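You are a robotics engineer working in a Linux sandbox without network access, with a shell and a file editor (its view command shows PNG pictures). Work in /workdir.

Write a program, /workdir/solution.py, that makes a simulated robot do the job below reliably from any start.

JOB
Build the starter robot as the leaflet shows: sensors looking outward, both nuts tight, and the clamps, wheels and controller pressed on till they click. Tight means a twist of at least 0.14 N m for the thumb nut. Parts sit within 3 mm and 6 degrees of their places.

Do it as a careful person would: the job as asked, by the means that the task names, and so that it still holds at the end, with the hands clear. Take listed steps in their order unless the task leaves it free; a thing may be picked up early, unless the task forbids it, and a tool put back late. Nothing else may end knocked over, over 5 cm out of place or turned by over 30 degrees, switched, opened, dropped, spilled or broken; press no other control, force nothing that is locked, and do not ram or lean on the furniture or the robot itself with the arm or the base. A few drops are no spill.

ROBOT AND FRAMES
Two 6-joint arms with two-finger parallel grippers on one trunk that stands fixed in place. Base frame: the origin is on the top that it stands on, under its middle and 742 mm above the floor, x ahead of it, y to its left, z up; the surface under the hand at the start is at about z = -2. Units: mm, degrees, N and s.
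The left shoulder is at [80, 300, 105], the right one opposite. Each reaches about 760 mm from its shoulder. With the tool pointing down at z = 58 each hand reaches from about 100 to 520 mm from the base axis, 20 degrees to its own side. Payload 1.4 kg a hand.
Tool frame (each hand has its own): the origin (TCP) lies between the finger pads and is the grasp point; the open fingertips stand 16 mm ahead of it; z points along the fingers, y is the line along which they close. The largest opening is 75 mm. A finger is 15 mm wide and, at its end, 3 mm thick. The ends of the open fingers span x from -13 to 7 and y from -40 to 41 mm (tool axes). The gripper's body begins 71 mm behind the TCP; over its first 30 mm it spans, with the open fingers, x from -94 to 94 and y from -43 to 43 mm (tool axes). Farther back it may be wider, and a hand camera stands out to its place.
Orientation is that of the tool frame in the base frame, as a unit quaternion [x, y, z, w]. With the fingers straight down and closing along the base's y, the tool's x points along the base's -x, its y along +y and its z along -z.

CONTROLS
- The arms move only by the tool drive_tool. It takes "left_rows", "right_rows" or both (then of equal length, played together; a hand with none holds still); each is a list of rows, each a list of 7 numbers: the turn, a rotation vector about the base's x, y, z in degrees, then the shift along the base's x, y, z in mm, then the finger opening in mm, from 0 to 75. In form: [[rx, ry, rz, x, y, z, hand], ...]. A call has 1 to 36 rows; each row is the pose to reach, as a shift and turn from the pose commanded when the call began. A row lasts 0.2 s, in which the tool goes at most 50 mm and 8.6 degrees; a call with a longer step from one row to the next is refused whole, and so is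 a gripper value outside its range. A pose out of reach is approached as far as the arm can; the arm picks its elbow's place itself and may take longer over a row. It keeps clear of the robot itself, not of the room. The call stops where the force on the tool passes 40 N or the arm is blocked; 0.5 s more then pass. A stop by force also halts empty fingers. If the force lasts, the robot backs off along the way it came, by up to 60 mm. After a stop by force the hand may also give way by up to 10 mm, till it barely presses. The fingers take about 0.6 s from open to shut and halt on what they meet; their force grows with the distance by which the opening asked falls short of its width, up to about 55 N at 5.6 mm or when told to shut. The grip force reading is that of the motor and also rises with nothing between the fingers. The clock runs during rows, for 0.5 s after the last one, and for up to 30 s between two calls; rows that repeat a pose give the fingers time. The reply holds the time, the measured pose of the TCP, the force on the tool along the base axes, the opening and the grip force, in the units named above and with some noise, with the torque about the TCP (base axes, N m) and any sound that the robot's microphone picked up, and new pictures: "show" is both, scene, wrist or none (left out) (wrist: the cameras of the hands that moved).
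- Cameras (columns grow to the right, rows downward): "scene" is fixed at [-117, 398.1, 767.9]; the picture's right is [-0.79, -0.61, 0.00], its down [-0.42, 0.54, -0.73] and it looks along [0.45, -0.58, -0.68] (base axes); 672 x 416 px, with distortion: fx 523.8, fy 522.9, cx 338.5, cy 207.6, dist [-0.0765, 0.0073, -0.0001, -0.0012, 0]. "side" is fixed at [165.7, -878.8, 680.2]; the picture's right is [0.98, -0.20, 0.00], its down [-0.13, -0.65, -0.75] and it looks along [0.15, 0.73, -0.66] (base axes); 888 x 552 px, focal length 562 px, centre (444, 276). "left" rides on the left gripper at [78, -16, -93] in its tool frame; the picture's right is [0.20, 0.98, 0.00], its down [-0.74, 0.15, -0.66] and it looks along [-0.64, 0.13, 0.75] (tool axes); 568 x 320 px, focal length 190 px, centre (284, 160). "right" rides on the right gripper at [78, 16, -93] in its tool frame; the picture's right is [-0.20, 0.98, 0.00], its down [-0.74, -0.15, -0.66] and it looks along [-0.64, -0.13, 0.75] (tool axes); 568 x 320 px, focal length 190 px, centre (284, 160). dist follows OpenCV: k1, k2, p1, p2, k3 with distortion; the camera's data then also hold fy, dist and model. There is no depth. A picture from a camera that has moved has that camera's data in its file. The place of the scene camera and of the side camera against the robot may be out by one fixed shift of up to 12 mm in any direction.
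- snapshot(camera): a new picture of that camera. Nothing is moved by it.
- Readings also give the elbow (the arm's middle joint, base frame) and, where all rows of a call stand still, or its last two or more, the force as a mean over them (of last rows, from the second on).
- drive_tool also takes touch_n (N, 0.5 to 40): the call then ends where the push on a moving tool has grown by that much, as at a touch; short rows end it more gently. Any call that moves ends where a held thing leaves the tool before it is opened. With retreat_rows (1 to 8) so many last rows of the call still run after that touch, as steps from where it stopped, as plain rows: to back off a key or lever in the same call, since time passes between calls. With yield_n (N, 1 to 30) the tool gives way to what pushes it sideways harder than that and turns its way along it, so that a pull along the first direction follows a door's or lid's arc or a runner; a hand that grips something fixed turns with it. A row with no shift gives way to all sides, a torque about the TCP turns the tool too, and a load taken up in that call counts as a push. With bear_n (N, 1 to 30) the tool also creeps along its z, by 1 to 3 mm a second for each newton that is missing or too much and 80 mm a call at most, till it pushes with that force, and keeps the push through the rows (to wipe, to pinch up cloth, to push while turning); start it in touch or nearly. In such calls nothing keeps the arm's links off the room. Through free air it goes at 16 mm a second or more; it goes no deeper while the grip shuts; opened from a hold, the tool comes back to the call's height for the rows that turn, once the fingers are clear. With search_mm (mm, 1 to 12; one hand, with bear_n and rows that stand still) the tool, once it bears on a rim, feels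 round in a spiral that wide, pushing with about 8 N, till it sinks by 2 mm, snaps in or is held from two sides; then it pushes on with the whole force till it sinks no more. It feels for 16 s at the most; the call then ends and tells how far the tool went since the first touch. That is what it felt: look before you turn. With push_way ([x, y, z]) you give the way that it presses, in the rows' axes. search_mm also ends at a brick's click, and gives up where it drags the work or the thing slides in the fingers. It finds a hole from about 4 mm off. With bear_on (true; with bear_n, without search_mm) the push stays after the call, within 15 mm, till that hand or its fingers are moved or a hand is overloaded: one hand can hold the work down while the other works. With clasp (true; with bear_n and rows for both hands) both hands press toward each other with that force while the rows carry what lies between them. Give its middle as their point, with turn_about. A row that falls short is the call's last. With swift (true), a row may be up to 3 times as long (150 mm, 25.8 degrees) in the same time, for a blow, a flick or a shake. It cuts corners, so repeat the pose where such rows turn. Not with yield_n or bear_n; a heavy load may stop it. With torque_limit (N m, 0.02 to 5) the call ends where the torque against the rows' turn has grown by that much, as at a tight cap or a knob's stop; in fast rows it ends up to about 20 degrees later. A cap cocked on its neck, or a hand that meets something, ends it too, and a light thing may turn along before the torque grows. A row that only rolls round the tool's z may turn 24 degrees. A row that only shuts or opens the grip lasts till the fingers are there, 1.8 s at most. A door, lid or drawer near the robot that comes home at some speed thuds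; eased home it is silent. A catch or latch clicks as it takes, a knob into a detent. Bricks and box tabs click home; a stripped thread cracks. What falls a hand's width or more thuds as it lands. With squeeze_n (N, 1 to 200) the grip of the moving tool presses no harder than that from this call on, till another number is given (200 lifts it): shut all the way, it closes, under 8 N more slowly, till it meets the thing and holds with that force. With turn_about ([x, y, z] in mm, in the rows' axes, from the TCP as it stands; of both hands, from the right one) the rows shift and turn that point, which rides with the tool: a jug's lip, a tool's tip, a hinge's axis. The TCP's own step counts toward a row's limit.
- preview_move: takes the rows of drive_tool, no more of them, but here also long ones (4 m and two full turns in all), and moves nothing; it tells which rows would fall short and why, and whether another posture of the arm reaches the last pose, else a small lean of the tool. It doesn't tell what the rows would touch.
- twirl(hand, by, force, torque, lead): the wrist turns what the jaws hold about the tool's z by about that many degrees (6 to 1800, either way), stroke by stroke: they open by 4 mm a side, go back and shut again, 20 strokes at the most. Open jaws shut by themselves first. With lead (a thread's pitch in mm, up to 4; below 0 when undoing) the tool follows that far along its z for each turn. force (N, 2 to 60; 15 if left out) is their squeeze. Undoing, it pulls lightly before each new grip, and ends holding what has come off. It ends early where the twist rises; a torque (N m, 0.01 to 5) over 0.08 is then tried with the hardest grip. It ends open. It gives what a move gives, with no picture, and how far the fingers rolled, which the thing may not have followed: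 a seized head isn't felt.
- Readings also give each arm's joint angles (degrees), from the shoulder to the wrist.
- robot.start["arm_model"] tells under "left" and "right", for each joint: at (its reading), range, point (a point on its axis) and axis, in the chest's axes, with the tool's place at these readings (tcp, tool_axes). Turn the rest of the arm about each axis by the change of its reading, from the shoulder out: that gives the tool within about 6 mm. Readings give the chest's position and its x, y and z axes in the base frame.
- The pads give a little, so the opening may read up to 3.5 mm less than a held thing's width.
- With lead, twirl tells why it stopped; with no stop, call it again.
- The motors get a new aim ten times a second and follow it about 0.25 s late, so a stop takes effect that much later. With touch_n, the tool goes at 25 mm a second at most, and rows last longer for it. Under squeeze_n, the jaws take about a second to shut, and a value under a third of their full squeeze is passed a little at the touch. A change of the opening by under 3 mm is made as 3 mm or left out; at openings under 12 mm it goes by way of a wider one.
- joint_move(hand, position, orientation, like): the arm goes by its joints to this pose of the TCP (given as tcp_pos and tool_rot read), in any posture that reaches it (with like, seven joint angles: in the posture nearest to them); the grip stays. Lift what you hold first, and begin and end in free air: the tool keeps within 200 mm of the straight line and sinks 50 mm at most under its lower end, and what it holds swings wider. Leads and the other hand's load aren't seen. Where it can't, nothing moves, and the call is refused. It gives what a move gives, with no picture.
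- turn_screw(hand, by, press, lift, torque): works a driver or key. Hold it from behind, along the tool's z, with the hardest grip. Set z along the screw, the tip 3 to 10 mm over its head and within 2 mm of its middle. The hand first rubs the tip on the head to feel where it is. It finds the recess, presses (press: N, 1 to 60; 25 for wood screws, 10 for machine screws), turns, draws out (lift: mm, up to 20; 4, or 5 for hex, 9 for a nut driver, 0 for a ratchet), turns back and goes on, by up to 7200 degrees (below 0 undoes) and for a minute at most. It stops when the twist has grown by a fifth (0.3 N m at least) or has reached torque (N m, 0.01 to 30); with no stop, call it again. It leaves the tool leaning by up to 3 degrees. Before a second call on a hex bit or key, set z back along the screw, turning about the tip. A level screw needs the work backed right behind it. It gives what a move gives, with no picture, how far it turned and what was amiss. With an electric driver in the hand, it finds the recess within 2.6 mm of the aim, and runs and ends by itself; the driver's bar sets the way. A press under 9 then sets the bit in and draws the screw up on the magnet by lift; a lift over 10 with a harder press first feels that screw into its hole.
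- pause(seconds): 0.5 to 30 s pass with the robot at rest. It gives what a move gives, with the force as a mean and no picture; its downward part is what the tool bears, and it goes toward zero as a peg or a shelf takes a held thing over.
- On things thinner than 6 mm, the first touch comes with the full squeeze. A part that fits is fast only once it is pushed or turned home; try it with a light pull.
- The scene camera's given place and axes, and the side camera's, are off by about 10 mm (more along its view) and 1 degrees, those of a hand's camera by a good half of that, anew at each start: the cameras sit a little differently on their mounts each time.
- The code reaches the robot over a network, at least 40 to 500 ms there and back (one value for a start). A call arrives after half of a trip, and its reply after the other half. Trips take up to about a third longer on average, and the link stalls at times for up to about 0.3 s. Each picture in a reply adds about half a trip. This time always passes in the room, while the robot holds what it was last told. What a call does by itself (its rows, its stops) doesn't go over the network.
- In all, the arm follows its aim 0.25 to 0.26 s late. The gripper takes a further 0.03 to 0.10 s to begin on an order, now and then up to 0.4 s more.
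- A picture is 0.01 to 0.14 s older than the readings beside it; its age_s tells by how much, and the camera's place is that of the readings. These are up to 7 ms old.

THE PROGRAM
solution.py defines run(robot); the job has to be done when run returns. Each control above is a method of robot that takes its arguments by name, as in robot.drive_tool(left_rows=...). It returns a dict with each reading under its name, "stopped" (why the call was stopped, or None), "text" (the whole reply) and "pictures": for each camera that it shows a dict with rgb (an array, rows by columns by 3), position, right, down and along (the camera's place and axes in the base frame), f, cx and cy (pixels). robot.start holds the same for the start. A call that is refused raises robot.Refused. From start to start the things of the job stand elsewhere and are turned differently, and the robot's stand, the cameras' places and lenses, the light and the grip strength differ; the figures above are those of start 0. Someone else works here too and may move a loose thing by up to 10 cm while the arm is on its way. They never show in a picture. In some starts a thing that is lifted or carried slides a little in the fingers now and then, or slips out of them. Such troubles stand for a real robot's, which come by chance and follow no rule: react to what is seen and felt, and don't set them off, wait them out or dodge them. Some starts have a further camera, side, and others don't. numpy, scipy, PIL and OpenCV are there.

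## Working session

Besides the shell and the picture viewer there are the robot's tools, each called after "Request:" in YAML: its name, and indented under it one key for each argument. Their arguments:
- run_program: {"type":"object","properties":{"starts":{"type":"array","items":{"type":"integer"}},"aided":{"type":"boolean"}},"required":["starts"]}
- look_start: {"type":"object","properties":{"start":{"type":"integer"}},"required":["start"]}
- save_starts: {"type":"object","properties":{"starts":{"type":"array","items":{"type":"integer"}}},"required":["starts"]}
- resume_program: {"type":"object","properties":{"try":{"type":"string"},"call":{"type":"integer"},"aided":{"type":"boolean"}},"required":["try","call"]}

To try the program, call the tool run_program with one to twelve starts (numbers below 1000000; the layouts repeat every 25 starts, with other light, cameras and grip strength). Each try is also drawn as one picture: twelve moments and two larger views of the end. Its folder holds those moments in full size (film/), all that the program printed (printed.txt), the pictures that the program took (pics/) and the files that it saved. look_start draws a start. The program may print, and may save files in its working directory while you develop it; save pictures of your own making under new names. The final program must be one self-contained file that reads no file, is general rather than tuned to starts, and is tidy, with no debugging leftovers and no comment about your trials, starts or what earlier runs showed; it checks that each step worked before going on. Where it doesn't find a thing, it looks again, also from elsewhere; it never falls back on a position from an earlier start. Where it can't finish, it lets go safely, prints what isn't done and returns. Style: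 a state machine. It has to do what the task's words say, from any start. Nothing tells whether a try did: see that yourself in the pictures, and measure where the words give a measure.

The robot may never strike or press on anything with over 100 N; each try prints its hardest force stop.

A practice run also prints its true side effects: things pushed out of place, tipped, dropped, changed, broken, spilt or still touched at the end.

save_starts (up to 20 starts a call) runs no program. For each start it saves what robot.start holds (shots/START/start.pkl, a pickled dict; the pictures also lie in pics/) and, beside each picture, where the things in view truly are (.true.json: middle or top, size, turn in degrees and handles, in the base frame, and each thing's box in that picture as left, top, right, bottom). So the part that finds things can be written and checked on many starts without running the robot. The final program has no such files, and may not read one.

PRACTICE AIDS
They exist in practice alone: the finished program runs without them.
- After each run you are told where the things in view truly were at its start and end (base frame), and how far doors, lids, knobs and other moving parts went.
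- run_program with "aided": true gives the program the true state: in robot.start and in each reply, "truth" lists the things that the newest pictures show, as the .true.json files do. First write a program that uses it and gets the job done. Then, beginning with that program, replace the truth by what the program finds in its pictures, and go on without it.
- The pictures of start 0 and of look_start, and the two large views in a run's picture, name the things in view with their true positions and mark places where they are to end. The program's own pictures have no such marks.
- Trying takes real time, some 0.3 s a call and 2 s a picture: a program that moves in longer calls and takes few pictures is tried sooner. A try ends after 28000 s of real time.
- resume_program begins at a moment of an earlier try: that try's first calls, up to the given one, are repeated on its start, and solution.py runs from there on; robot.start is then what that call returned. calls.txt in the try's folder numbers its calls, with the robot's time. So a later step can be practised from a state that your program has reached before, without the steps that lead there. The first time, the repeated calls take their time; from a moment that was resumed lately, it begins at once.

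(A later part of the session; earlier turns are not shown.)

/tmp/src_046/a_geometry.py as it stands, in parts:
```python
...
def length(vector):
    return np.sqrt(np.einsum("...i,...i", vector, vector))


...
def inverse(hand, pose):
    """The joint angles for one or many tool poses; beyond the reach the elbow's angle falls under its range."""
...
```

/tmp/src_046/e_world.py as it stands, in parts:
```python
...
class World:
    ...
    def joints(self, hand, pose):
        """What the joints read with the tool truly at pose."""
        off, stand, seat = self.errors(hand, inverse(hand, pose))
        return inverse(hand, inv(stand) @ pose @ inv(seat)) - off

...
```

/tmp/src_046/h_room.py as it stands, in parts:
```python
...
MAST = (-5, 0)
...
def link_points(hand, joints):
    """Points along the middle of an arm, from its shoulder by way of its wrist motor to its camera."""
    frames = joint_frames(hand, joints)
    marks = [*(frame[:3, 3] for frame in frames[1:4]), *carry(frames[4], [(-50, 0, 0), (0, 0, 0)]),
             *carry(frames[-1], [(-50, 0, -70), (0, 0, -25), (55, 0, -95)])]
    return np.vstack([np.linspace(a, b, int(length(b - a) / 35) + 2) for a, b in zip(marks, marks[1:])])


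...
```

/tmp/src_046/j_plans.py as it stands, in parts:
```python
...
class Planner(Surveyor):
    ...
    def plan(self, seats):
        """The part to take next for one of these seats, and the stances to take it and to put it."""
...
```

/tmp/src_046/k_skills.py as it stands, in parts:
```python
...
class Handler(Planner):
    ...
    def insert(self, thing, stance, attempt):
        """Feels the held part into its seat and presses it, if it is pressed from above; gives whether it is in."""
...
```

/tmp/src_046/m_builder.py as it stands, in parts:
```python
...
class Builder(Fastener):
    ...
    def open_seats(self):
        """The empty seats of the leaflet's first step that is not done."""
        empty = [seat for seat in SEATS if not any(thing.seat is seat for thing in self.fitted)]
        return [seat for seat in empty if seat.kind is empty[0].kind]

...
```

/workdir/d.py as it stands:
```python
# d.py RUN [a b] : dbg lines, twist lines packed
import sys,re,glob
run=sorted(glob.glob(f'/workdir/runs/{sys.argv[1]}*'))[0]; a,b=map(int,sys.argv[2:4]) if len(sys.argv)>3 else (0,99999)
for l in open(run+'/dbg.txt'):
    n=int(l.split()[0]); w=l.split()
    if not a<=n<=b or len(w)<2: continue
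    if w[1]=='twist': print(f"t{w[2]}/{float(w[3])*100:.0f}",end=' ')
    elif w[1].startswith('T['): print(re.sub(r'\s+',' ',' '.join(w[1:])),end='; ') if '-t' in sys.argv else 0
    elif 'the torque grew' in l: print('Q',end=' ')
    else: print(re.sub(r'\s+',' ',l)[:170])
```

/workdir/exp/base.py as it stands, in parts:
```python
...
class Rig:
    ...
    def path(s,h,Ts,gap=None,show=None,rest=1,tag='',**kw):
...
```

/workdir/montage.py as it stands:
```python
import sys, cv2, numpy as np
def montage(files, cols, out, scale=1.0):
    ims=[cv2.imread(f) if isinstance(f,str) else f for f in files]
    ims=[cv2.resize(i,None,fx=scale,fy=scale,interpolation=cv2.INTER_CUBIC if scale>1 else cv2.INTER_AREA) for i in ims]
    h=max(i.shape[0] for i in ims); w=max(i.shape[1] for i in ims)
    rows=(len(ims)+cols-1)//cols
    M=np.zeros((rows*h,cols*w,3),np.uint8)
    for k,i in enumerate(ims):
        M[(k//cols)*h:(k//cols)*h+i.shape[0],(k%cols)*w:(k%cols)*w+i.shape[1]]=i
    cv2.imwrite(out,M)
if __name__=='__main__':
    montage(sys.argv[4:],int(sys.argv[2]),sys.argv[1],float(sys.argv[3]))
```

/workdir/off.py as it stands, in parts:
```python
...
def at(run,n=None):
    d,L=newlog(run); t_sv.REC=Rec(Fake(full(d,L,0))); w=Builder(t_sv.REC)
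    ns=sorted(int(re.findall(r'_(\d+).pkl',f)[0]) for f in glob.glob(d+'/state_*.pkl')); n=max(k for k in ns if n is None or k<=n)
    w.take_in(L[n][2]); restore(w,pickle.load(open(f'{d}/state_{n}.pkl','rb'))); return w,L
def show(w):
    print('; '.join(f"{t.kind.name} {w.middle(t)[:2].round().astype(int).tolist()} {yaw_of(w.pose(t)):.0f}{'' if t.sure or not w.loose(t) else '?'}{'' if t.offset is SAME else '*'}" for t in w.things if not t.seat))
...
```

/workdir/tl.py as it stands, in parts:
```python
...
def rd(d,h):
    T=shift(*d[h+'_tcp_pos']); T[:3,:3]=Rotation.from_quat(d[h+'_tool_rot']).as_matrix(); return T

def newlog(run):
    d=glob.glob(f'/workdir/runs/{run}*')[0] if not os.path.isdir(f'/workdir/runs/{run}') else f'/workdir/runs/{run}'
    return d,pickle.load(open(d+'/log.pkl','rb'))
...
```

Request:
run_program:
  starts: [25,27,29,31,32,33,38,14,44,45,47,49]
  aided: true

```text
start 25: the program ran to its end; ended at 4249 s after 1719 calls; force stops 0; side effects: none; picture: runs/046_start25/film.png
truly, at the start (base frame, mm): robot chassis middle [287.0, -230.0, 24.0], turned -11.0 degrees; square motor middle [230.0, -117.0, 8.0], turned 81.0 degrees; square motor middle [390.0, -251.0, 8.0], turned 130.0 degrees; spacer middle [449.0, -366.0, 12.0], turned -177.0 degrees; spacer middle [372.0, -108.0, 12.0], turned 66.0 degrees; spacer middle [478.0, -399.0, 12.0], turned -19.0 degrees; spacer middle [212.0, -340.0, 12.0], turned -122.0 degrees; deck board middle [394.0, 23.0, 17.0], turned -83.0 degrees; yellow battery middle [284.0, 63.0, 7.0], turned -71.0 degrees; wall sensor middle [439.0, -129.0, 14.0], turned 120.0 degrees; wall sensor middle [439.0, -333.0, 14.0], turned -169.0 degrees; wall sensor middle [533.0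, -442.0, 14.0], turned 174.0 degrees; motor clamp middle [414.0, 132.0, 7.0], turned 76.0 degrees; drive wheel middle [144.0, -90.0, 23.0], turned -120.0 degrees; thumb nut middle [339.0, -567.0, 7.0], turned -89.0 degrees; motor clamp middle [298.0, -332.0, 7.0], turned 75.0 degrees
truly, at the end (base frame, mm): robot chassis middle [246.0, -11.0, 24.0], turned -10.0 degrees; square motor middle [281.0, 11.0, 20.0], turned -7.0 degrees; square motor middle [220.0, 22.0, 20.0], turned -92.0 degrees; spacer middle [273.0, -9.0, 24.0], turned -6.0 degrees; spacer middle [222.0, 42.0, 24.0], turned 47.0 degrees; spacer middle [221.0, 0.0, 24.0], turned 162.0 degrees; spacer middle [287.0, 31.0, 24.0], turned -36.0 degrees; deck board middle [251.0, 16.0, 41.0], turned -10.0 degrees; yellow battery middle [243.0, -28.0, 19.0], turned 170.0 degrees; wall sensor middle [236.0, -65.0, 26.0], turned -9.0 degrees; wall sensor middle [271.0, -60.0, 26.0], turned 33.0 degrees; wall sensor middle [205.0, -49.0, 26.0], turned -55.0 degrees; motor clamp middle [274.0, 12.0, 21.0], turned 169.0 degrees; drive wheel middle [197.0, 26.0, 20.0], turned 80.0 degrees; thumb nut middle [221.0, 43.0, 45.0], turned -74.0 degrees; motor clamp middle [227.0, 20.0, 21.0], turned -11.0 degrees
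Stopped because no controller was found. Not done: controller.
home 17 of 18 calls 1719

start 27: the program ran to its end; ended at 552 s after 199 calls; force stops 0; side effects: none; picture: runs/046_start27/film.png
truly, at the start (base frame, mm): robot chassis middle [354.0, -81.0, 16.0], turned 135.0 degrees; square motor middle [258.0, -219.0, -1.0], turned 105.0 degrees; square motor middle [446.0, -200.0, -1.0], turned 157.0 degrees; spacer middle [222.0, -251.0, 3.0], turned 82.0 degrees; spacer middle [513.0, -393.0, 3.0], turned -136.0 degrees; spacer middle [76.0, -41.0, 3.0], turned -97.0 degrees; spacer middle [511.0, -122.0, 3.0], turned -2.0 degrees; deck board middle [270.0, 82.0, 8.0], turned -68.0 degrees; yellow battery middle [259.0, 247.0, -1.0], turned 43.0 degrees; wall sensor middle [285.0, -291.0, 5.0], turned -39.0 degrees; wall sensor middle [306.0, -156.0, 5.0], turned -25.0 degrees; wall sensor middle [440.0, -419.0, 5.0], turned 127.0 degrees; motor clamp middle [223.0, -76.0, -2.0], turned -34.0 degrees; drive wheel middle [157.0, -105.0, 15.0], turned -41.0 degrees; thumb nut middle [398.0, -381.0, -1.0], turned 60.0 degrees; motor clamp middle [534.0, -352.0, -2.0], turned 93.0 degrees
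truly, at the end (base frame, mm): robot chassis middle [346.0, -80.0, 16.0], turned 133.0 degrees; square motor middle [347.0, -122.0, 11.0], turned -128.0 degrees; square motor middle [304.0, -76.0, 11.0], turned -137.0 degrees; spacer middle [222.0, -251.0, 3.0], turned 82.0 degrees; spacer middle [513.0, -393.0, 3.0], turned -136.0 degrees; spacer middle [76.0, -41.0, 3.0], turned -97.0 degrees; spacer middle [511.0, -122.0, 3.0], turned -2.0 degrees; deck board middle [270.0, 82.0, 8.0], turned -68.0 degrees; yellow battery middle [259.0, 247.0, -1.0], turned 43.0 degrees; wall sensor middle [285.0, -291.0, 5.0], turned -39.0 degrees; wall sensor middle [306.0, -156.0, 5.0], turned -25.0 degrees; wall sensor middle [440.0, -419.0, 5.0], turned 127.0 degrees; motor clamp middle [204.0, -20.0, 1.0], turned 136.0 degrees; drive wheel middle [157.0, -105.0, 15.0], turned -41.0 degrees; thumb nut middle [398.0, -381.0, -1.0], turned 60.0 degrees; motor clamp middle [342.0, -116.0, 13.0], turned 132.0 degrees
Stopped because the left arm cannot get out of the way. Not done: clamp, wheel, wheel, battery, sensor, sensor, sensor, spacer, spacer, spacer, spacer, deck, nut, nut, controller.
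home 3 of 18 calls 199

start 29: the program ran to its end; ended at 4022 s after 1319 calls; force stops 1, the hardest at 40 N; side effects: none; picture: runs/046_start29/film.png
truly, at the start (base frame, mm): robot chassis middle [391.0, 179.0, 19.0], turned -47.0 degrees; square motor middle [424.0, 294.0, 2.0], turned 48.0 degrees; square motor middle [304.0, 81.0, 2.0], turned 35.0 degrees; spacer middle [740.0, 333.0, 6.0], turned -99.0 degrees; spacer middle [389.0, -110.0, 6.0], turned -164.0 degrees; spacer middle [472.0, 336.0, 6.0], turned -10.0 degrees; spacer middle [243.0, 163.0, 6.0], turned 33.0 degrees; deck board middle [548.0, 305.0, 11.0], turned -138.0 degrees; yellow battery middle [496.0, 112.0, 2.0], turned -60.0 degrees; wall sensor middle [68.0, 112.0, 8.0], turned 172.0 degrees; wall sensor middle [283.0, 135.0, 8.0], turned 176.0 degrees; wall sensor middle [437.0, 52.0, 8.0], turned 5.0 degrees; motor clamp middle [325.0, 229.0, 1.0], turned 54.0 degrees; drive wheel middle [366.0, 340.0, 18.0], turned -130.0 degrees; thumb nut middle [143.0, 167.0, 2.0], turned -134.0 degrees; motor clamp middle [290.0, -192.0, 1.0], turned 70.0 degrees
truly, at the end (base frame, mm): robot chassis middle [332.0, 173.0, 19.0], turned 7.0 degrees; square motor middle [359.0, 204.0, 14.0], turned 88.0 degrees; square motor middle [297.0, 196.0, 14.0], turned 3.0 degrees; spacer middle [305.0, 175.0, 18.0], turned 120.0 degrees; spacer middle [358.0, 225.0, 18.0], turned -60.0 degrees; spacer middle [356.0, 182.0, 18.0], turned 180.0 degrees; spacer middle [293.0, 217.0, 18.0], turned 155.0 degrees; deck board middle [328.0, 200.0, 35.0], turned 8.0 degrees; yellow battery middle [333.0, 155.0, 15.0], turned 8.0 degrees; wall sensor middle [339.0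, 118.0, 21.0], turned 7.0 degrees; wall sensor middle [304.0, 125.0, 20.0], turned -38.0 degrees; wall sensor middle [370.0, 133.0, 21.0], turned 52.0 degrees; motor clamp middle [304.0, 197.0, 16.0], turned 8.0 degrees; drive wheel middle [274.0, 193.0, 14.0], turned 98.0 degrees; thumb nut middle [358.0, 225.0, 40.0], turned 70.0 degrees; drive wheel middle [382.0, 207.0, 14.0], turned 100.0 degrees
Stopped because no controller was found. Not done: controller.
home 17 of 18 calls 1319

start 31: the program ran to its end; ended at 2732 s after 1167 calls; force stops 0; side effects: none; picture: runs/046_start31/film.png
truly, at the start (base frame, mm): robot chassis middle [356.0, -81.0, 22.0], turned -176.0 degrees; square motor middle [185.0, 126.0, 5.0], turned 89.0 degrees; square motor middle [247.0, -67.0, 5.0], turned 85.0 degrees; spacer middle [246.0, 118.0, 9.0], turned 92.0 degrees; spacer middle [199.0, 45.0, 9.0], turned 84.0 degrees; spacer middle [174.0, -144.0, 9.0], turned -146.0 degrees; spacer middle [288.0, -196.0, 9.0], turned -117.0 degrees; deck board middle [380.0, 259.0, 14.0], turned -69.0 degrees; yellow battery middle [389.0, 391.0, 5.0], turned 124.0 degrees; wall sensor middle [284.0, -347.0, 11.0], turned -100.0 degrees; wall sensor middle [457.0, -126.0, 11.0], turned -122.0 degrees; wall sensor middle [438.0, -255.0, 11.0], turned -1.0 degrees; motor clamp middle [231.0, 165.0, 4.0], turned 33.0 degrees; drive wheel middle [144.0, 217.0, 21.0], turned -123.0 degrees; thumb nut middle [301.0, 73.0, 5.0], turned 111.0 degrees; motor clamp middle [421.0, 17.0, 4.0], turned 18.0 degrees
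truly, at the end (base frame, mm): robot chassis middle [342.0, -78.0, 22.0], turned 169.0 degrees; square motor middle [368.0, -111.0, 17.0], turned -92.0 degrees; square motor middle [306.0, -100.0, 17.0], turned -13.0 degrees; spacer middle [366.0, -90.0, 21.0], turned 167.0 degrees; spacer middle [315.0, -80.0, 21.0], turned 176.0 degrees; spacer middle [300.0, -120.0, 21.0], turned -146.0 degrees; spacer middle [365.0, -132.0, 21.0], turned 88.0 degrees; deck board middle [337.0, -106.0, 38.0], turned 169.0 degrees; yellow battery middle [346.0, -61.0, 17.0], turned 169.0 degrees; wall sensor middle [353.0, -25.0, 23.0], turned 168.0 degrees; wall sensor middle [383.0, -42.0, 24.0], turned 124.0 degrees; wall sensor middle [318.0, -29.0, 24.0], turned -146.0 degrees; motor clamp middle [361.0, -110.0, 19.0], turned -11.0 degrees; drive wheel middle [284.0, -96.0, 17.0], turned -100.0 degrees; thumb nut middle [366.0, -132.0, 43.0], turned -129.0 degrees; motor clamp middle [314.0, -101.0, 19.0], turned -10.0 degrees
Stopped because the right arm cannot get out of the way. Not done: controller.
home 17 of 18 calls 1167

start 32: the program ran to its end; ended at 4118 s after 1313 calls; force stops 0; side effects: none; picture: runs/046_start32/film.png
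truly, at the start (base frame, mm): robot chassis middle [404.0, 49.0, 16.0], turned -177.0 degrees; square motor middle [198.0, 32.0, -1.0], turned 49.0 degrees; square motor middle [206.0, -98.0, -1.0], turned 107.0 degrees; spacer middle [444.0, -169.0, 3.0], turned 103.0 degrees; spacer middle [147.0, 73.0, 3.0], turned 123.0 degrees; spacer middle [295.0, -74.0, 3.0], turned 161.0 degrees; spacer middle [346.0, -139.0, 3.0], turned 111.0 degrees; deck board middle [467.0, 216.0, 8.0], turned -87.0 degrees; yellow battery middle [233.0, 153.0, -1.0], turned 121.0 degrees; wall sensor middle [221.0, -283.0, 5.0], turned 26.0 degrees; wall sensor middle [211.0, -411.0, 5.0], turned -62.0 degrees; wall sensor middle [296.0, -399.0, 5.0], turned -135.0 degrees; motor clamp middle [424.0, -72.0, -2.0], turned -3.0 degrees; drive wheel middle [345.0, 164.0, 15.0], turned -83.0 degrees; thumb nut middle [458.0, -338.0, -1.0], turned -51.0 degrees; motor clamp middle [262.0, -325.0, -2.0], turned -164.0 degrees
truly, at the end (base frame, mm): robot chassis middle [333.0, 45.0, 16.0], turned 179.0 degrees; square motor middle [301.0, 18.0, 11.0], turned -116.0 degrees; square motor middle [364.0, 16.0, 12.0], turned -104.0 degrees; spacer middle [365.0, -4.0, 15.0], turned -99.0 degrees; spacer middle [299.0, -3.0, 15.0], turned 29.0 degrees; spacer middle [358.0, 37.0, 15.0], turned -146.0 degrees; spacer middle [307.0, 39.0, 15.0], turned -160.0 degrees; deck board middle [467.0, 216.0, 8.0], turned -87.0 degrees; yellow battery middle [333.0, 62.0, 11.0], turned 179.0 degrees; wall sensor middle [334.0, 99.0, 18.0], turned 179.0 degrees; wall sensor middle [300.0, 89.0, 17.0], turned -136.0 degrees; wall sensor middle [367.0, 88.0, 18.0], turned 134.0 degrees; motor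 clamp middle [356.0, 17.0, 13.0], turned 180.0 degrees; drive wheel middle [386.0, 16.0, 12.0], turned -90.0 degrees; thumb nut middle [458.0, -338.0, -1.0], turned -51.0 degrees; motor clamp middle [308.0, 18.0, 13.0], turned 178.0 degrees
Stopped because no spacer was found. Not done: spacer, deck, nut, nut, controller.
home 13 of 18 calls 1313

start 33: the program ran to its end; ended at 2792 s after 1036 calls; force stops 0; side effects: none; picture: runs/046_start33/film.png
truly, at the start (base frame, mm): robot chassis middle [294.0, 136.0, 16.0], turned -70.0 degrees; square motor middle [323.0, 251.0, -1.0], turned 122.0 degrees; square motor middle [327.0, 24.0, -1.0], turned 90.0 degrees; spacer middle [433.0, 205.0, 3.0], turned 178.0 degrees; spacer middle [292.0, 44.0, 3.0], turned -46.0 degrees; spacer middle [112.0, 150.0, 3.0], turned 34.0 degrees; spacer middle [231.0, -297.0, 3.0], turned -31.0 degrees; deck board middle [403.0, 392.0, 8.0], turned -81.0 degrees; yellow battery middle [243.0, 293.0, -1.0], turned 134.0 degrees; wall sensor middle [140.0, -64.0, 5.0], turned -148.0 degrees; wall sensor middle [185.0, 40.0, 5.0], turned -169.0 degrees; wall sensor middle [354.0, -236.0, 5.0], turned 10.0 degrees; motor clamp middle [374.0, 497.0, -2.0], turned -141.0 degrees; drive wheel middle [313.0, 367.0, 15.0], turned -89.0 degrees; thumb nut middle [356.0, -43.0, -1.0], turned 20.0 degrees; motor clamp middle [387.0, 238.0, -2.0], turned -178.0 degrees
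truly, at the end (base frame, mm): robot chassis middle [270.0, 136.0, 16.0], turned -80.0 degrees; square motor middle [292.0, 171.0, 11.0], turned 53.0 degrees; square motor middle [303.0, 109.0, 11.0], turned 93.0 degrees; spacer middle [312.0, 177.0, 15.0], turned 144.0 degrees; spacer middle [324.0, 111.0, 15.0], turned -68.0 degrees; spacer middle [281.0, 111.0, 15.0], turned -11.0 degrees; spacer middle [272.0, 163.0, 15.0], turned 61.0 degrees; deck board middle [297.0, 140.0, 32.0], turned -80.0 degrees; yellow battery middle [253.0, 132.0, 11.0], turned 100.0 degrees; wall sensor middle [216.0, 126.0, 17.0], turned -81.0 degrees; wall sensor middle [221.0, 161.0, 17.0], turned -126.0 degrees; wall sensor middle [232.0, 95.0, 17.0], turned -34.0 degrees; drive wheel middle [307.0, 87.0, 11.0], turned -157.0 degrees; thumb nut middle [312.0, 177.0, 37.0], turned -23.0 degrees; motor clamp middle [293.0, 164.0, 13.0], turned 99.0 degrees; drive wheel middle [288.0, 194.0, 11.0], turned -170.0 degrees
Stopped because the nut faces the other way. Not done: nut, controller.
home 16 of 18 calls 1036

start 38: the program ran to its end; ended at 2548 s after 1052 calls; force stops 0; side effects: none; picture: runs/046_start38/film.png
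truly, at the start (base frame, mm): robot chassis middle [297.0, 388.0, 24.0], turned 126.0 degrees; square motor middle [453.0, 209.0, 7.0], turned 66.0 degrees; square motor middle [262.0, 79.0, 7.0], turned 13.0 degrees; spacer middle [426.0, 327.0, 11.0], turned -12.0 degrees; spacer middle [423.0, 69.0, 11.0], turned 95.0 degrees; spacer middle [350.0, 8.0, 11.0], turned 22.0 degrees; spacer middle [244.0, 23.0, 11.0], turned -137.0 degrees; deck board middle [635.0, 242.0, 16.0], turned -133.0 degrees; yellow battery middle [514.0, 274.0, 7.0], turned 147.0 degrees; wall sensor middle [199.0, 212.0, 13.0], turned 173.0 degrees; wall sensor middle [382.0, 113.0, 13.0], turned 75.0 degrees; wall sensor middle [297.0, 43.0, 13.0], turned -118.0 degrees; motor clamp middle [257.0, 158.0, 6.0], turned -30.0 degrees; drive wheel middle [470.0, 136.0, 23.0], turned -153.0 degrees; thumb nut middle [137.0, 166.0, 7.0], turned 113.0 degrees; motor clamp middle [343.0, 229.0, 6.0], turned -15.0 degrees
truly, at the end (base frame, mm): robot chassis middle [321.0, 196.0, 24.0], turned 33.0 degrees; square motor middle [280.0, 202.0, 19.0], turned 132.0 degrees; square motor middle [332.0, 236.0, 19.0], turned -142.0 degrees; spacer middle [339.0, 216.0, 23.0], turned -113.0 degrees; spacer middle [267.0, 219.0, 23.0], turned 177.0 degrees; spacer middle [295.0, 187.0, 23.0], turned 103.0 degrees; spacer middle [322.0, 255.0, 23.0], turned 41.0 degrees; deck board middle [306.0, 218.0, 40.0], turned 33.0 degrees; yellow battery middle [331.0, 181.0, 19.0], turned 33.0 degrees; wall sensor middle [373.0, 177.0, 25.0], turned 78.0 degrees; wall sensor middle [351.0, 150.0, 25.0], turned 33.0 degrees; wall sensor middle [317.0, 141.0, 25.0], turned -13.0 degrees; motor clamp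 middle [286.0, 206.0, 21.0], turned 34.0 degrees; drive wheel middle [261.0, 190.0, 19.0], turned 123.0 degrees; thumb nut middle [322.0, 254.0, 45.0], turned -137.0 degrees; motor clamp middle [326.0, 232.0, 21.0], turned -147.0 degrees
The starter robot is built.
home 18 of 18 calls 1052

start 14: the program ran to its end; ended at 1018 s after 420 calls; force stops 0; side effects: none; picture: runs/046_start14/film.png
truly, at the start (base frame, mm): robot chassis middle [435.0, -100.0, 23.0], turned 160.0 degrees; square motor middle [170.0, -178.0, 6.0], turned 159.0 degrees; square motor middle [234.0, -246.0, 6.0], turned 171.0 degrees; spacer middle [323.0, -42.0, 10.0], turned 74.0 degrees; spacer middle [337.0, 53.0, 10.0], turned 84.0 degrees; spacer middle [313.0, -120.0, 10.0], turned -51.0 degrees; spacer middle [688.0, -196.0, 10.0], turned -159.0 degrees; deck board middle [230.0, 33.0, 15.0], turned -35.0 degrees; yellow battery middle [187.0, -106.0, 6.0], turned -116.0 degrees; wall sensor middle [530.0, -303.0, 12.0], turned -62.0 degrees; wall sensor middle [383.0, -242.0, 12.0], turned -131.0 degrees; wall sensor middle [725.0, -73.0, 12.0], turned -45.0 degrees; motor clamp middle [413.0, 37.0, 5.0], turned -96.0 degrees; drive wheel middle [138.0, -12.0, 22.0], turned -69.0 degrees; thumb nut middle [325.0, -250.0, 6.0], turned -108.0 degrees; motor clamp middle [282.0, -339.0, 5.0], turned -52.0 degrees
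truly, at the end (base frame, mm): robot chassis middle [438.0, -103.0, 23.0], turned 158.0 degrees; square motor middle [398.0, -116.0, 18.0], turned -149.0 degrees; square motor middle [456.0, -140.0, 18.0], turned 81.0 degrees; spacer middle [323.0, -42.0, 10.0], turned 74.0 degrees; spacer middle [337.0, 53.0, 10.0], turned 84.0 degrees; spacer middle [313.0, -120.0, 10.0], turned -51.0 degrees; spacer middle [688.0, -196.0, 10.0], turned -159.0 degrees; deck board middle [230.0, 33.0, 15.0], turned -35.0 degrees; yellow battery middle [444.0, -87.0, 19.0], turned 159.0 degrees; wall sensor middle [459.0, -52.0, 24.0], turned 158.0 degrees; wall sensor middle [424.0, -49.0, 24.0], turned -158.0 degrees; wall sensor middle [725.0, -73.0, 12.0], turned -45.0 degrees; motor clamp middle [449.0, -137.0, 20.0], turned 158.0 degrees; drive wheel middle [377.0, -107.0, 18.0], turned 67.0 degrees; thumb nut middle [325.0, -250.0, 6.0], turned -108.0 degrees; motor clamp middle [405.0, -119.0, 20.0], turned -23.0 degrees
Stopped because no hand can take the sensor. Not done: sensor, spacer, spacer, spacer, spacer, deck, nut, nut, controller.
home 9 of 18 calls 420

start 44: the program ran to its end; ended at 3986 s after 1381 calls; force stops 0; side effects: none; picture: runs/046_start44/film.png
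truly, at the start (base frame, mm): robot chassis middle [309.0, 26.0, 16.0], turned 1.0 degrees; square motor middle [175.0, 63.0, 0.0], turned 77.0 degrees; square motor middle [391.0, -88.0, 0.0], turned 118.0 degrees; spacer middle [398.0, 91.0, 4.0], turned 81.0 degrees; spacer middle [471.0, -2.0, 4.0], turned 92.0 degrees; spacer middle [385.0, 289.0, 4.0], turned -94.0 degrees; spacer middle [237.0, 131.0, 4.0], turned 45.0 degrees; deck board middle [475.0, 257.0, 9.0], turned -101.0 degrees; yellow battery middle [335.0, 340.0, -1.0], turned -101.0 degrees; wall sensor middle [443.0, -148.0, 6.0], turned -36.0 degrees; wall sensor middle [509.0, -208.0, 6.0], turned 47.0 degrees; wall sensor middle [288.0, -267.0, 6.0], turned -152.0 degrees; motor clamp middle [386.0, 199.0, -1.0], turned -54.0 degrees; drive wheel middle [313.0, 220.0, 15.0], turned -73.0 degrees; thumb nut middle [405.0, 22.0, -1.0], turned 34.0 degrees; motor clamp middle [484.0, 155.0, -1.0], turned 35.0 degrees
truly, at the end (base frame, mm): robot chassis middle [316.0, 24.0, 16.0], turned 0.0 degrees; square motor middle [285.0, 52.0, 12.0], turned 175.0 degrees; spacer middle [343.0, 30.0, 15.0], turned 15.0 degrees; spacer middle [350.0, 72.0, 15.0], turned -30.0 degrees; spacer middle [291.0, 31.0, 15.0], turned -70.0 degrees; deck board middle [317.0, 51.0, 32.0], turned 0.0 degrees; yellow battery middle [317.0, 6.0, 11.0], turned 180.0 degrees; wall sensor middle [349.0, -20.0, 18.0], turned 45.0 degrees; wall sensor middle [316.0, -31.0, 18.0], turned -1.0 degrees; wall sensor middle [283.0, -20.0, 18.0], turned -45.0 degrees; motor clamp middle [292.0, 52.0, 13.0], turned -1.0 degrees; drive wheel middle [370.0, 51.0, 12.0], turned -91.0 degrees; thumb nut middle [350.0, 72.0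, 37.0], turned 9.0 degrees; motor clamp middle [340.0, 51.0, 13.0], turned -1.0 degrees; drive wheel middle [262.0, 52.0, 12.0], turned -91.0 degrees; thumb nut middle [284.0, 73.0, 37.0], turned 158.0 degrees
Stopped because no controller was found. Not done: controller.
home 17 of 18 calls 1381

start 45: the program ran to its end; ended at 677 s after 353 calls; force stops 0; side effects: none; picture: runs/046_start45/film.png
truly, at the start (base frame, mm): robot chassis middle [371.0, 119.0, 17.0], turned -165.0 degrees; square motor middle [345.0, 272.0, 0.0], turned 45.0 degrees; square motor middle [196.0, 148.0, 0.0], turned 64.0 degrees; spacer middle [265.0, 222.0, 4.0], turned 76.0 degrees; spacer middle [269.0, 164.0, 4.0], turned 132.0 degrees; spacer middle [515.0, 346.0, 4.0], turned 145.0 degrees; spacer middle [238.0, -186.0, 4.0], turned -143.0 degrees; deck board middle [510.0, 189.0, 9.0], turned -130.0 degrees; yellow battery middle [630.0, 265.0, 0.0], turned -7.0 degrees; wall sensor middle [141.0, -45.0, 6.0], turned -29.0 degrees; wall sensor middle [176.0, -182.0, 6.0], turned 145.0 degrees; wall sensor middle [267.0, 53.0, 6.0], turned -135.0 degrees; motor clamp middle [501.0, 56.0, -1.0], turned -158.0 degrees; drive wheel middle [451.0, 251.0, 16.0], turned -165.0 degrees; thumb nut middle [410.0, -23.0, 0.0], turned 161.0 degrees; motor clamp middle [330.0, -72.0, -1.0], turned 18.0 degrees
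truly, at the end (base frame, mm): robot chassis middle [381.0, 116.0, 17.0], turned -161.0 degrees; square motor middle [420.0, 100.0, 12.0], turned 164.0 degrees; square motor middle [360.0, 80.0, 12.0], turned 21.0 degrees; spacer middle [265.0, 222.0, 4.0], turned 76.0 degrees; spacer middle [269.0, 164.0, 4.0], turned 132.0 degrees; spacer middle [515.0, 346.0, 4.0], turned 145.0 degrees; spacer middle [238.0, -186.0, 4.0], turned -143.0 degrees; deck board middle [510.0, 189.0, 9.0], turned -130.0 degrees; yellow battery middle [375.0, 132.0, 12.0], turned 19.0 degrees; wall sensor middle [141.0, -45.0, 6.0], turned -29.0 degrees; wall sensor middle [176.0, -182.0, 6.0], turned 145.0 degrees; wall sensor middle [398.0, 168.0, 19.0], turned 154.0 degrees; motor clamp middle [367.0, 82.0, 14.0], turned -161.0 degrees; drive wheel middle [441.0, 108.0, 12.0], turned 110.0 degrees; thumb nut middle [410.0, -23.0, 0.0], turned 161.0 degrees; motor clamp middle [413.0, 98.0, 14.0], turned -161.0 degrees
Stopped because the right arm did not arrive. Not done: sensor, sensor, spacer, spacer, spacer, spacer, deck, nut, nut, controller.
home 8 of 18 calls 353

start 47: the program ran to its end; ended at 3187 s after 1278 calls; force stops 0; side effects: none; picture: runs/046_start47/film.png
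truly, at the start (base frame, mm): robot chassis middle [255.0, 271.0, 15.0], turned 90.0 degrees; square motor middle [217.0, -48.0, -1.0], turned 121.0 degrees; square motor middle [318.0, -99.0, -1.0], turned 77.0 degrees; spacer middle [248.0, -152.0, 3.0], turned -12.0 degrees; spacer middle [474.0, -219.0, 3.0], turned 20.0 degrees; spacer middle [315.0, 35.0, 3.0], turned 100.0 degrees; spacer middle [337.0, -157.0, 3.0], turned -161.0 degrees; deck board middle [415.0, 228.0, 8.0], turned -100.0 degrees; yellow battery middle [482.0, 50.0, -2.0], turned 45.0 degrees; wall sensor middle [184.0, -216.0, 5.0], turned -52.0 degrees; wall sensor middle [444.0, -101.0, 5.0], turned -142.0 degrees; wall sensor middle [496.0, -177.0, 5.0], turned -34.0 degrees; motor clamp middle [320.0, 179.0, -2.0], turned 79.0 degrees; drive wheel middle [172.0, 126.0, 15.0], turned -109.0 degrees; thumb nut middle [425.0, 6.0, -2.0], turned -64.0 degrees; motor clamp middle [313.0, 108.0, -2.0], turned -30.0 degrees
truly, at the end (base frame, mm): robot chassis middle [284.0, 130.0, 15.0], turned 4.0 degrees; square motor middle [313.0, 160.0, 11.0], turned 9.0 degrees; square motor middle [250.0, 156.0, 11.0], turned -77.0 degrees; spacer middle [313.0, 181.0, 15.0], turned -118.0 degrees; spacer middle [309.0, 139.0, 15.0], turned -139.0 degrees; spacer middle [257.0, 135.0, 15.0], turned 149.0 degrees; spacer middle [247.0, 177.0, 15.0], turned 138.0 degrees; deck board middle [282.0, 157.0, 32.0], turned 4.0 degrees; yellow battery middle [285.0, 112.0, 10.0], turned 4.0 degrees; wall sensor middle [253.0, 83.0, 17.0], turned -41.0 degrees; wall sensor middle [287.0, 76.0, 17.0], turned 5.0 degrees; wall sensor middle [320.0, 88.0, 17.0], turned 48.0 degrees; motor clamp middle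 [258.0, 156.0, 12.0], turned 3.0 degrees; drive wheel middle [228.0, 154.0, 11.0], turned 95.0 degrees; thumb nut middle [247.0, 176.0, 37.0], turned -100.0 degrees; motor clamp middle [306.0, 159.0, 12.0], turned 3.0 degrees
The starter robot is built.
home 18 of 18 calls 1278

start 49: the program ran to its end; ended at 478 s after 150 calls; force stops 0; side effects: none; picture: runs/046_start49/film.png
truly, at the start (base frame, mm): robot chassis middle [421.0, -188.0, 15.0], turned -3.0 degrees; square motor middle [521.0, -76.0, -2.0], turned 22.0 degrees; square motor middle [324.0, 6.0, -2.0], turned -7.0 degrees; spacer middle [486.0, 46.0, 2.0], turned -83.0 degrees; spacer middle [380.0, -14.0, 2.0], turned -160.0 degrees; spacer middle [436.0, -15.0, 2.0], turned -101.0 degrees; spacer middle [287.0, 140.0, 2.0], turned -40.0 degrees; deck board middle [665.0, -222.0, 7.0], turned 144.0 degrees; yellow battery middle [718.0, -43.0, -2.0], turned -55.0 degrees; wall sensor middle [137.0, -14.0, 4.0], turned -85.0 degrees; wall sensor middle [436.0, -54.0, 4.0], turned 133.0 degrees; wall sensor middle [322.0, -129.0, 4.0], turned -149.0 degrees; motor clamp middle [752.0, -304.0, -3.0], turned -142.0 degrees; drive wheel middle [648.0, 9.0, 14.0], turned 163.0 degrees; thumb nut middle [584.0, -113.0, -2.0], turned 42.0 degrees; motor clamp middle [274.0, -175.0, -3.0], turned 112.0 degrees
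truly, at the end (base frame, mm): robot chassis middle [421.0, -189.0, 15.0], turned -3.0 degrees; square motor middle [454.0, -163.0, 10.0], turned -88.0 degrees; square motor middle [391.0, -160.0, 10.0], turned 111.0 degrees; spacer middle [486.0, 46.0, 2.0], turned -83.0 degrees; spacer middle [380.0, -14.0, 2.0], turned -160.0 degrees; spacer middle [436.0, -15.0, 2.0], turned -101.0 degrees; spacer middle [287.0, 140.0, 2.0], turned -40.0 degrees; deck board middle [665.0, -222.0, 7.0], turned 144.0 degrees; yellow battery middle [718.0, -43.0, -2.0], turned -55.0 degrees; wall sensor middle [137.0, -14.0, 4.0], turned -85.0 degrees; wall sensor middle [436.0, -54.0, 4.0], turned 133.0 degrees; wall sensor middle [322.0, -129.0, 4.0], turned -149.0 degrees; motor clamp middle [752.0, -304.0, -3.0], turned -142.0 degrees; drive wheel middle [648.0, 9.0, 14.0], turned 163.0 degrees; thumb nut middle [584.0, -113.0, -2.0], turned 42.0 degrees; motor clamp middle [447.0, -163.0, 12.0], turned -3.0 degrees
Stopped because no hand can take the clamp. Not done: clamp, wheel, wheel, battery, sensor, sensor, sensor, spacer, spacer, spacer, spacer, deck, nut, nut, controller.
home 3 of 18 calls 150
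```

```bash
cd /workdir; for s in 27 45 31 32; do echo "== $s"; grep -E "TROUBLE|DROP| > " runs/046_start$s/dbg.txt | grep -v "heard: snap" | sed -E 's/\(.([a-z_]+)., [0-9]+\)/\1/g' | cut -c1-170 | uniq -c | tail -14; done
```

```text
== 27
      1 196 TROUBLE Trouble('the left arm cannot get out of the way') [take, pick, straddle, travel]
      7 198 TROUBLE Trouble('the left arm cannot get out of the way') [take, pick, straddle, travel]
== 45
      1 347    > the right forearm leant on something, up to 29 N | stopped in row 4 (right hand): the arm was blocked; the commanded pose is now the measured one
      1 347 TROUBLE Trouble('the right arm did not arrive') [take, pick, straddle, travel]
      1 348    > the right forearm leant on something, up to 18 N | stopped in row 6 (right hand): the arm was blocked; the commanded pose is now the measured one
      1 348 TROUBLE Trouble('the right arm did not arrive') [take, pick, straddle, travel]
      1 349    > the right forearm leant on something, up to 34 N | hardest press of base, trunk or arm so far: 33 N | stopped in row 6 (right hand): the arm was blocked (forearm
      1 349 TROUBLE Trouble('the right arm did not arrive') [take, pick, straddle, travel]
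      1 350    > the right forearm leant on something, up to 26 N | hardest press of base, trunk or arm so far: 33 N | stopped in row 6 (right hand): the arm was blocked (forearm
      1 350 TROUBLE Trouble('the right arm did not arrive') [take, pick, straddle, travel]
      1 351    > the right forearm leant on something, up to 28 N | hardest press of base, trunk or arm so far: 33 N | stopped in row 7 (right hand): the arm was blocked (forearm
      1 351 TROUBLE Trouble('the right arm did not arrive') [take, pick, straddle, travel]
      1 352    > the right forearm leant on something, up to 13 N | hardest press of base, trunk or arm so far: 33 N | stopped in row 3 (right hand): the arm was blocked; the com
      1 352 TROUBLE Trouble('the right arm did not arrive') [take, pick, straddle, travel]
      1 353    > the right forearm leant on something, up to 43 N | hardest press of base, trunk or arm so far: 34 N | stopped in row 7 (right hand): the arm was blocked; the com
      1 353 TROUBLE Trouble('the right arm did not arrive') [take, pick, straddle, travel]
== 31
      1 287 TROUBLE Awkward('no hand gets at the place of the wheel') [choose, choose, plan]
      1 304 TROUBLE Trouble('the wheel faces the other way') [take, pick, straddle, watch]
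      1 307 TROUBLE Trouble('the wheel faces the other way') [take, pick, straddle, watch]
      1 330 TROUBLE Trouble('the wheel faces the other way') [take, pick, straddle, watch]
      1 509 TROUBLE Lost('the spacer is not where it was') [take, pick, straddle, watch]
      1 1144 DROPPING controller
      1 1146 TROUBLE Lost('the controller is not where it was') [deliver, grip, play, send]
      7 1166 TROUBLE Trouble('the right arm cannot get out of the way') [take, pick, straddle, travel]
== 32
      1 690 TROUBLE Trouble('the spacer is not fast') [fasten]
      1 726 TROUBLE Trouble('the spacer is not fast') [fasten]
      1 777 TROUBLE Trouble('the spacer is not fast') [fasten]
      1 882 TROUBLE Trouble('the spacer does not go in') [deliver, deliver, fit]
      1 909 TROUBLE Awkward('something is in the way of the spacer') [deliver, deliver, fit, line_up]
      1 982 TROUBLE Trouble('the spacer is not fast') [fasten]
      1 1039 TROUBLE Lost('the spacer is not where it was') [take, pick, straddle, watch]
      1 1077 TROUBLE Trouble('no spacer was found') [seek_part]
      1 1117 TROUBLE Trouble('no spacer was found') [seek_part]
      1 1159 TROUBLE Trouble('no spacer was found') [seek_part]
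      1 1201 TROUBLE Lost('the spacer is not where it was') [take, pick, straddle, watch]
      1 1236 TROUBLE Trouble('no spacer was found') [seek_part]
      1 1274 TROUBLE Trouble('no spacer was found') [seek_part]
      1 1313 TROUBLE Trouble('no spacer was found') [seek_part]
```

```bash
cd /workdir; cat > /tmp/t1.py <<'EOF'
import sys; sys.path.insert(0,'/workdir')
from off import *
d,L=newlog('046_start45')
for n in range(344,354):
    r=L[n][2]; h='right'; q=inverse(h,rd(r,h)); P=link_points(h,q); i=length(P[:,:2]-MAST).argmin()
    print(n,L[n][0][:5],list(L[n][1])[0][:5],q.round(),np.round(r['right_tcp_pos']),'mast',i,len(P),P[i].round(),'left',np.round(r['left_tcp_pos']),round(length(link_points('left',inverse('left',rd(r,'left')))[:,None]-P).min()))
print(L[349][2]['stopped'])
w,L=at('046_start45',346); show(w)
for run,n in (('046_start27',198),('046_start31',1166)):
    w,L=at(run,n); show(w); print([a.joints.round() for a in w.arms])
    p,a,b=w.plan(w.open_seats())
EOF
python3 /tmp/t1.py; python3 d.py 046_start45 325 347 | cut -c1-120 | tail -4
```

```text
344 drive left_ [-120.    0.  102.   80.    0.   -0.] [ -50. -491.  139.] mast 0 36 [  50. -317.  105.] left [394. 170.  75.] 547
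345 drive left_ [-120.    0.  102.   80.    0.   -0.] [ -50. -491.  139.] mast 0 36 [  50. -317.  105.] left [194. 300. 111.] 618
346 drive right [-70. -10. 122.  83.  -0.   1.] [ 102. -411.  108.] mast 8 36 [  51. -274.  365.] left [194. 300. 111.] 574
347 drive right [-68. -11. 123.  84.   0.   2.] [ 102. -404.  110.] mast 8 36 [  49. -273.  364.] left [194. 300. 111.] 573
348 drive right [-67. -11. 123.  84.   0.   2.] [ 104. -402.  110.] mast 8 36 [  48. -272.  364.] left [194. 300. 111.] 572
349 drive right [-67. -11. 122.  86.   0.   2.] [ 104. -401.  116.] mast 8 36 [  47. -271.  364.] left [194. 300. 111.] 571
350 drive right [-66. -12. 122.  86.  -0.   2.] [ 106. -398.  116.] mast 8 36 [  47. -270.  364.] left [194. 300. 111.] 570
351 drive right [-65. -12. 122.  86.  -0.   2.] [ 108. -397.  116.] mast 8 36 [  46. -270.  364.] left [194. 300. 111.] 570
352 drive right [-62. -12. 123.  86.  -0.   3.] [ 112. -391.  116.] mast 8 36 [  43. -268.  363.] left [194. 300. 111.] 568
353 drive right [-61. -13. 122.  86.  -0.   3.] [ 114. -392.  118.] mast 8 36 [  41. -266.  362.] left [194. 300. 111.] 566
stopped in row 6 (right hand): the arm was blocked (forearm on something outside); the commanded pose is now the measured one
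leaflet [562, -90] -133; nut [118, 115] -2; nut [415, -21] 4; chassis [386, 119] -161; sensor [179, -181] 143; strip [185, -94] 42; spacer [274, 168] 7; sensor [145, -44] -28; spacer [242, -185] 3; spacer [270, 226] 2; deck [516, 192] -130; spacer [522, 349] -12; controller [257, 294] 38; wheel stand [457, 254] 31; wheel stand [210, 35] -121
leaflet [513, 107] -38; wheel [136, -109] 155; deck [251, 78] -69; chassis [326, -86] 132; spacer [200, -257] -5; spacer [491, -129] 6; wheel [496, -301] -38; sensor [420, -429] 127?; nut [479, -177] -12; spacer [494, -402] -4; nut [377, -390] -14; strip [566, -268] 139; clamp [183, -24] 136*; controller [196, 183] 60; battery [242, 240] 41; spacer [56, -44] 1; sensor [285, -162] -25; sensor [263, -298] -39
[array([  1., -10., 120.,  81.,   0.,   0.]), array([ 87.,  28.,  85.,  76.,  19., -49.])]
plan clamp 2 right [183.2 -23.7] [293.9 -91.5] [0, 0]
leaflet [553, 90] -81; chassis [328, -81] 170; strip [330, -260] 96; wheel stand [128, 215] 74; wheel stand [113, -196] -83; deck stand [365, 257] -69; controller [222, -129] 17*
[array([-63.,  53.,  31.,  77.,  -1.,  35.]), array([-29., -10., 121.,  81.,   1.,   0.])]
plan controller 143 left [ 222.3 -128.5] [253.9  43.6] [-34, 25]
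346 plan sensor 21 right [ 178.5 -181.3] [310. -25.] [11, 11] 
347 > the right forearm leant on something, up to 29 N | stopped in row 4 (right hand): the arm was blocked; the command
347 TROUBLE Trouble('the right arm did not arrive') [('take', 2528), ('pick', 2029), ('straddle', 2020), ('travel', 1118
347 plan sensor 19 right [144.8 -43.8] [310. -25.] [0, 0] 
```

```bash
cd /workdir; ls runs/046_start45/film | head -20; python3 - <<'EOF'
import sys; sys.path.insert(0,'/workdir')
from tl import *
d,L=newlog('046_start45'); last=None
for n,(nm,a,r) in enumerate(L):
    if 'right_tcp_pos' not in r: continue
    q=inverse('right',rd(r,'right'))
    if last is not None and abs(q[0]-last[0])>8 and min(q[0],last[0])<-35: print(n,last.round(),q.round(),r['text'][-200:].split('\n')[-3:] if 0 else '')
    last=q
EOF
```

```text
00_0s.png
01_39s.png
02_69s.png
03_100s.png
04_131s.png
05_166s.png
06_223s.png
07_283s.png
08_360s.png
09_446s.png
10_550s.png
11_677s.png
7 [ -8. -10. 121.  81.  -0.  -1.] [-94. -22. 120.  83.  -3. -16.] 
8 [-94. -22. 120.  83.  -3. -16.] [-120.   -1.  103.   80.   -0.    1.] 
346 [-120.    0.  102.   80.    0.   -0.] [-70. -10. 122.  83.  -0.   1.] 
```

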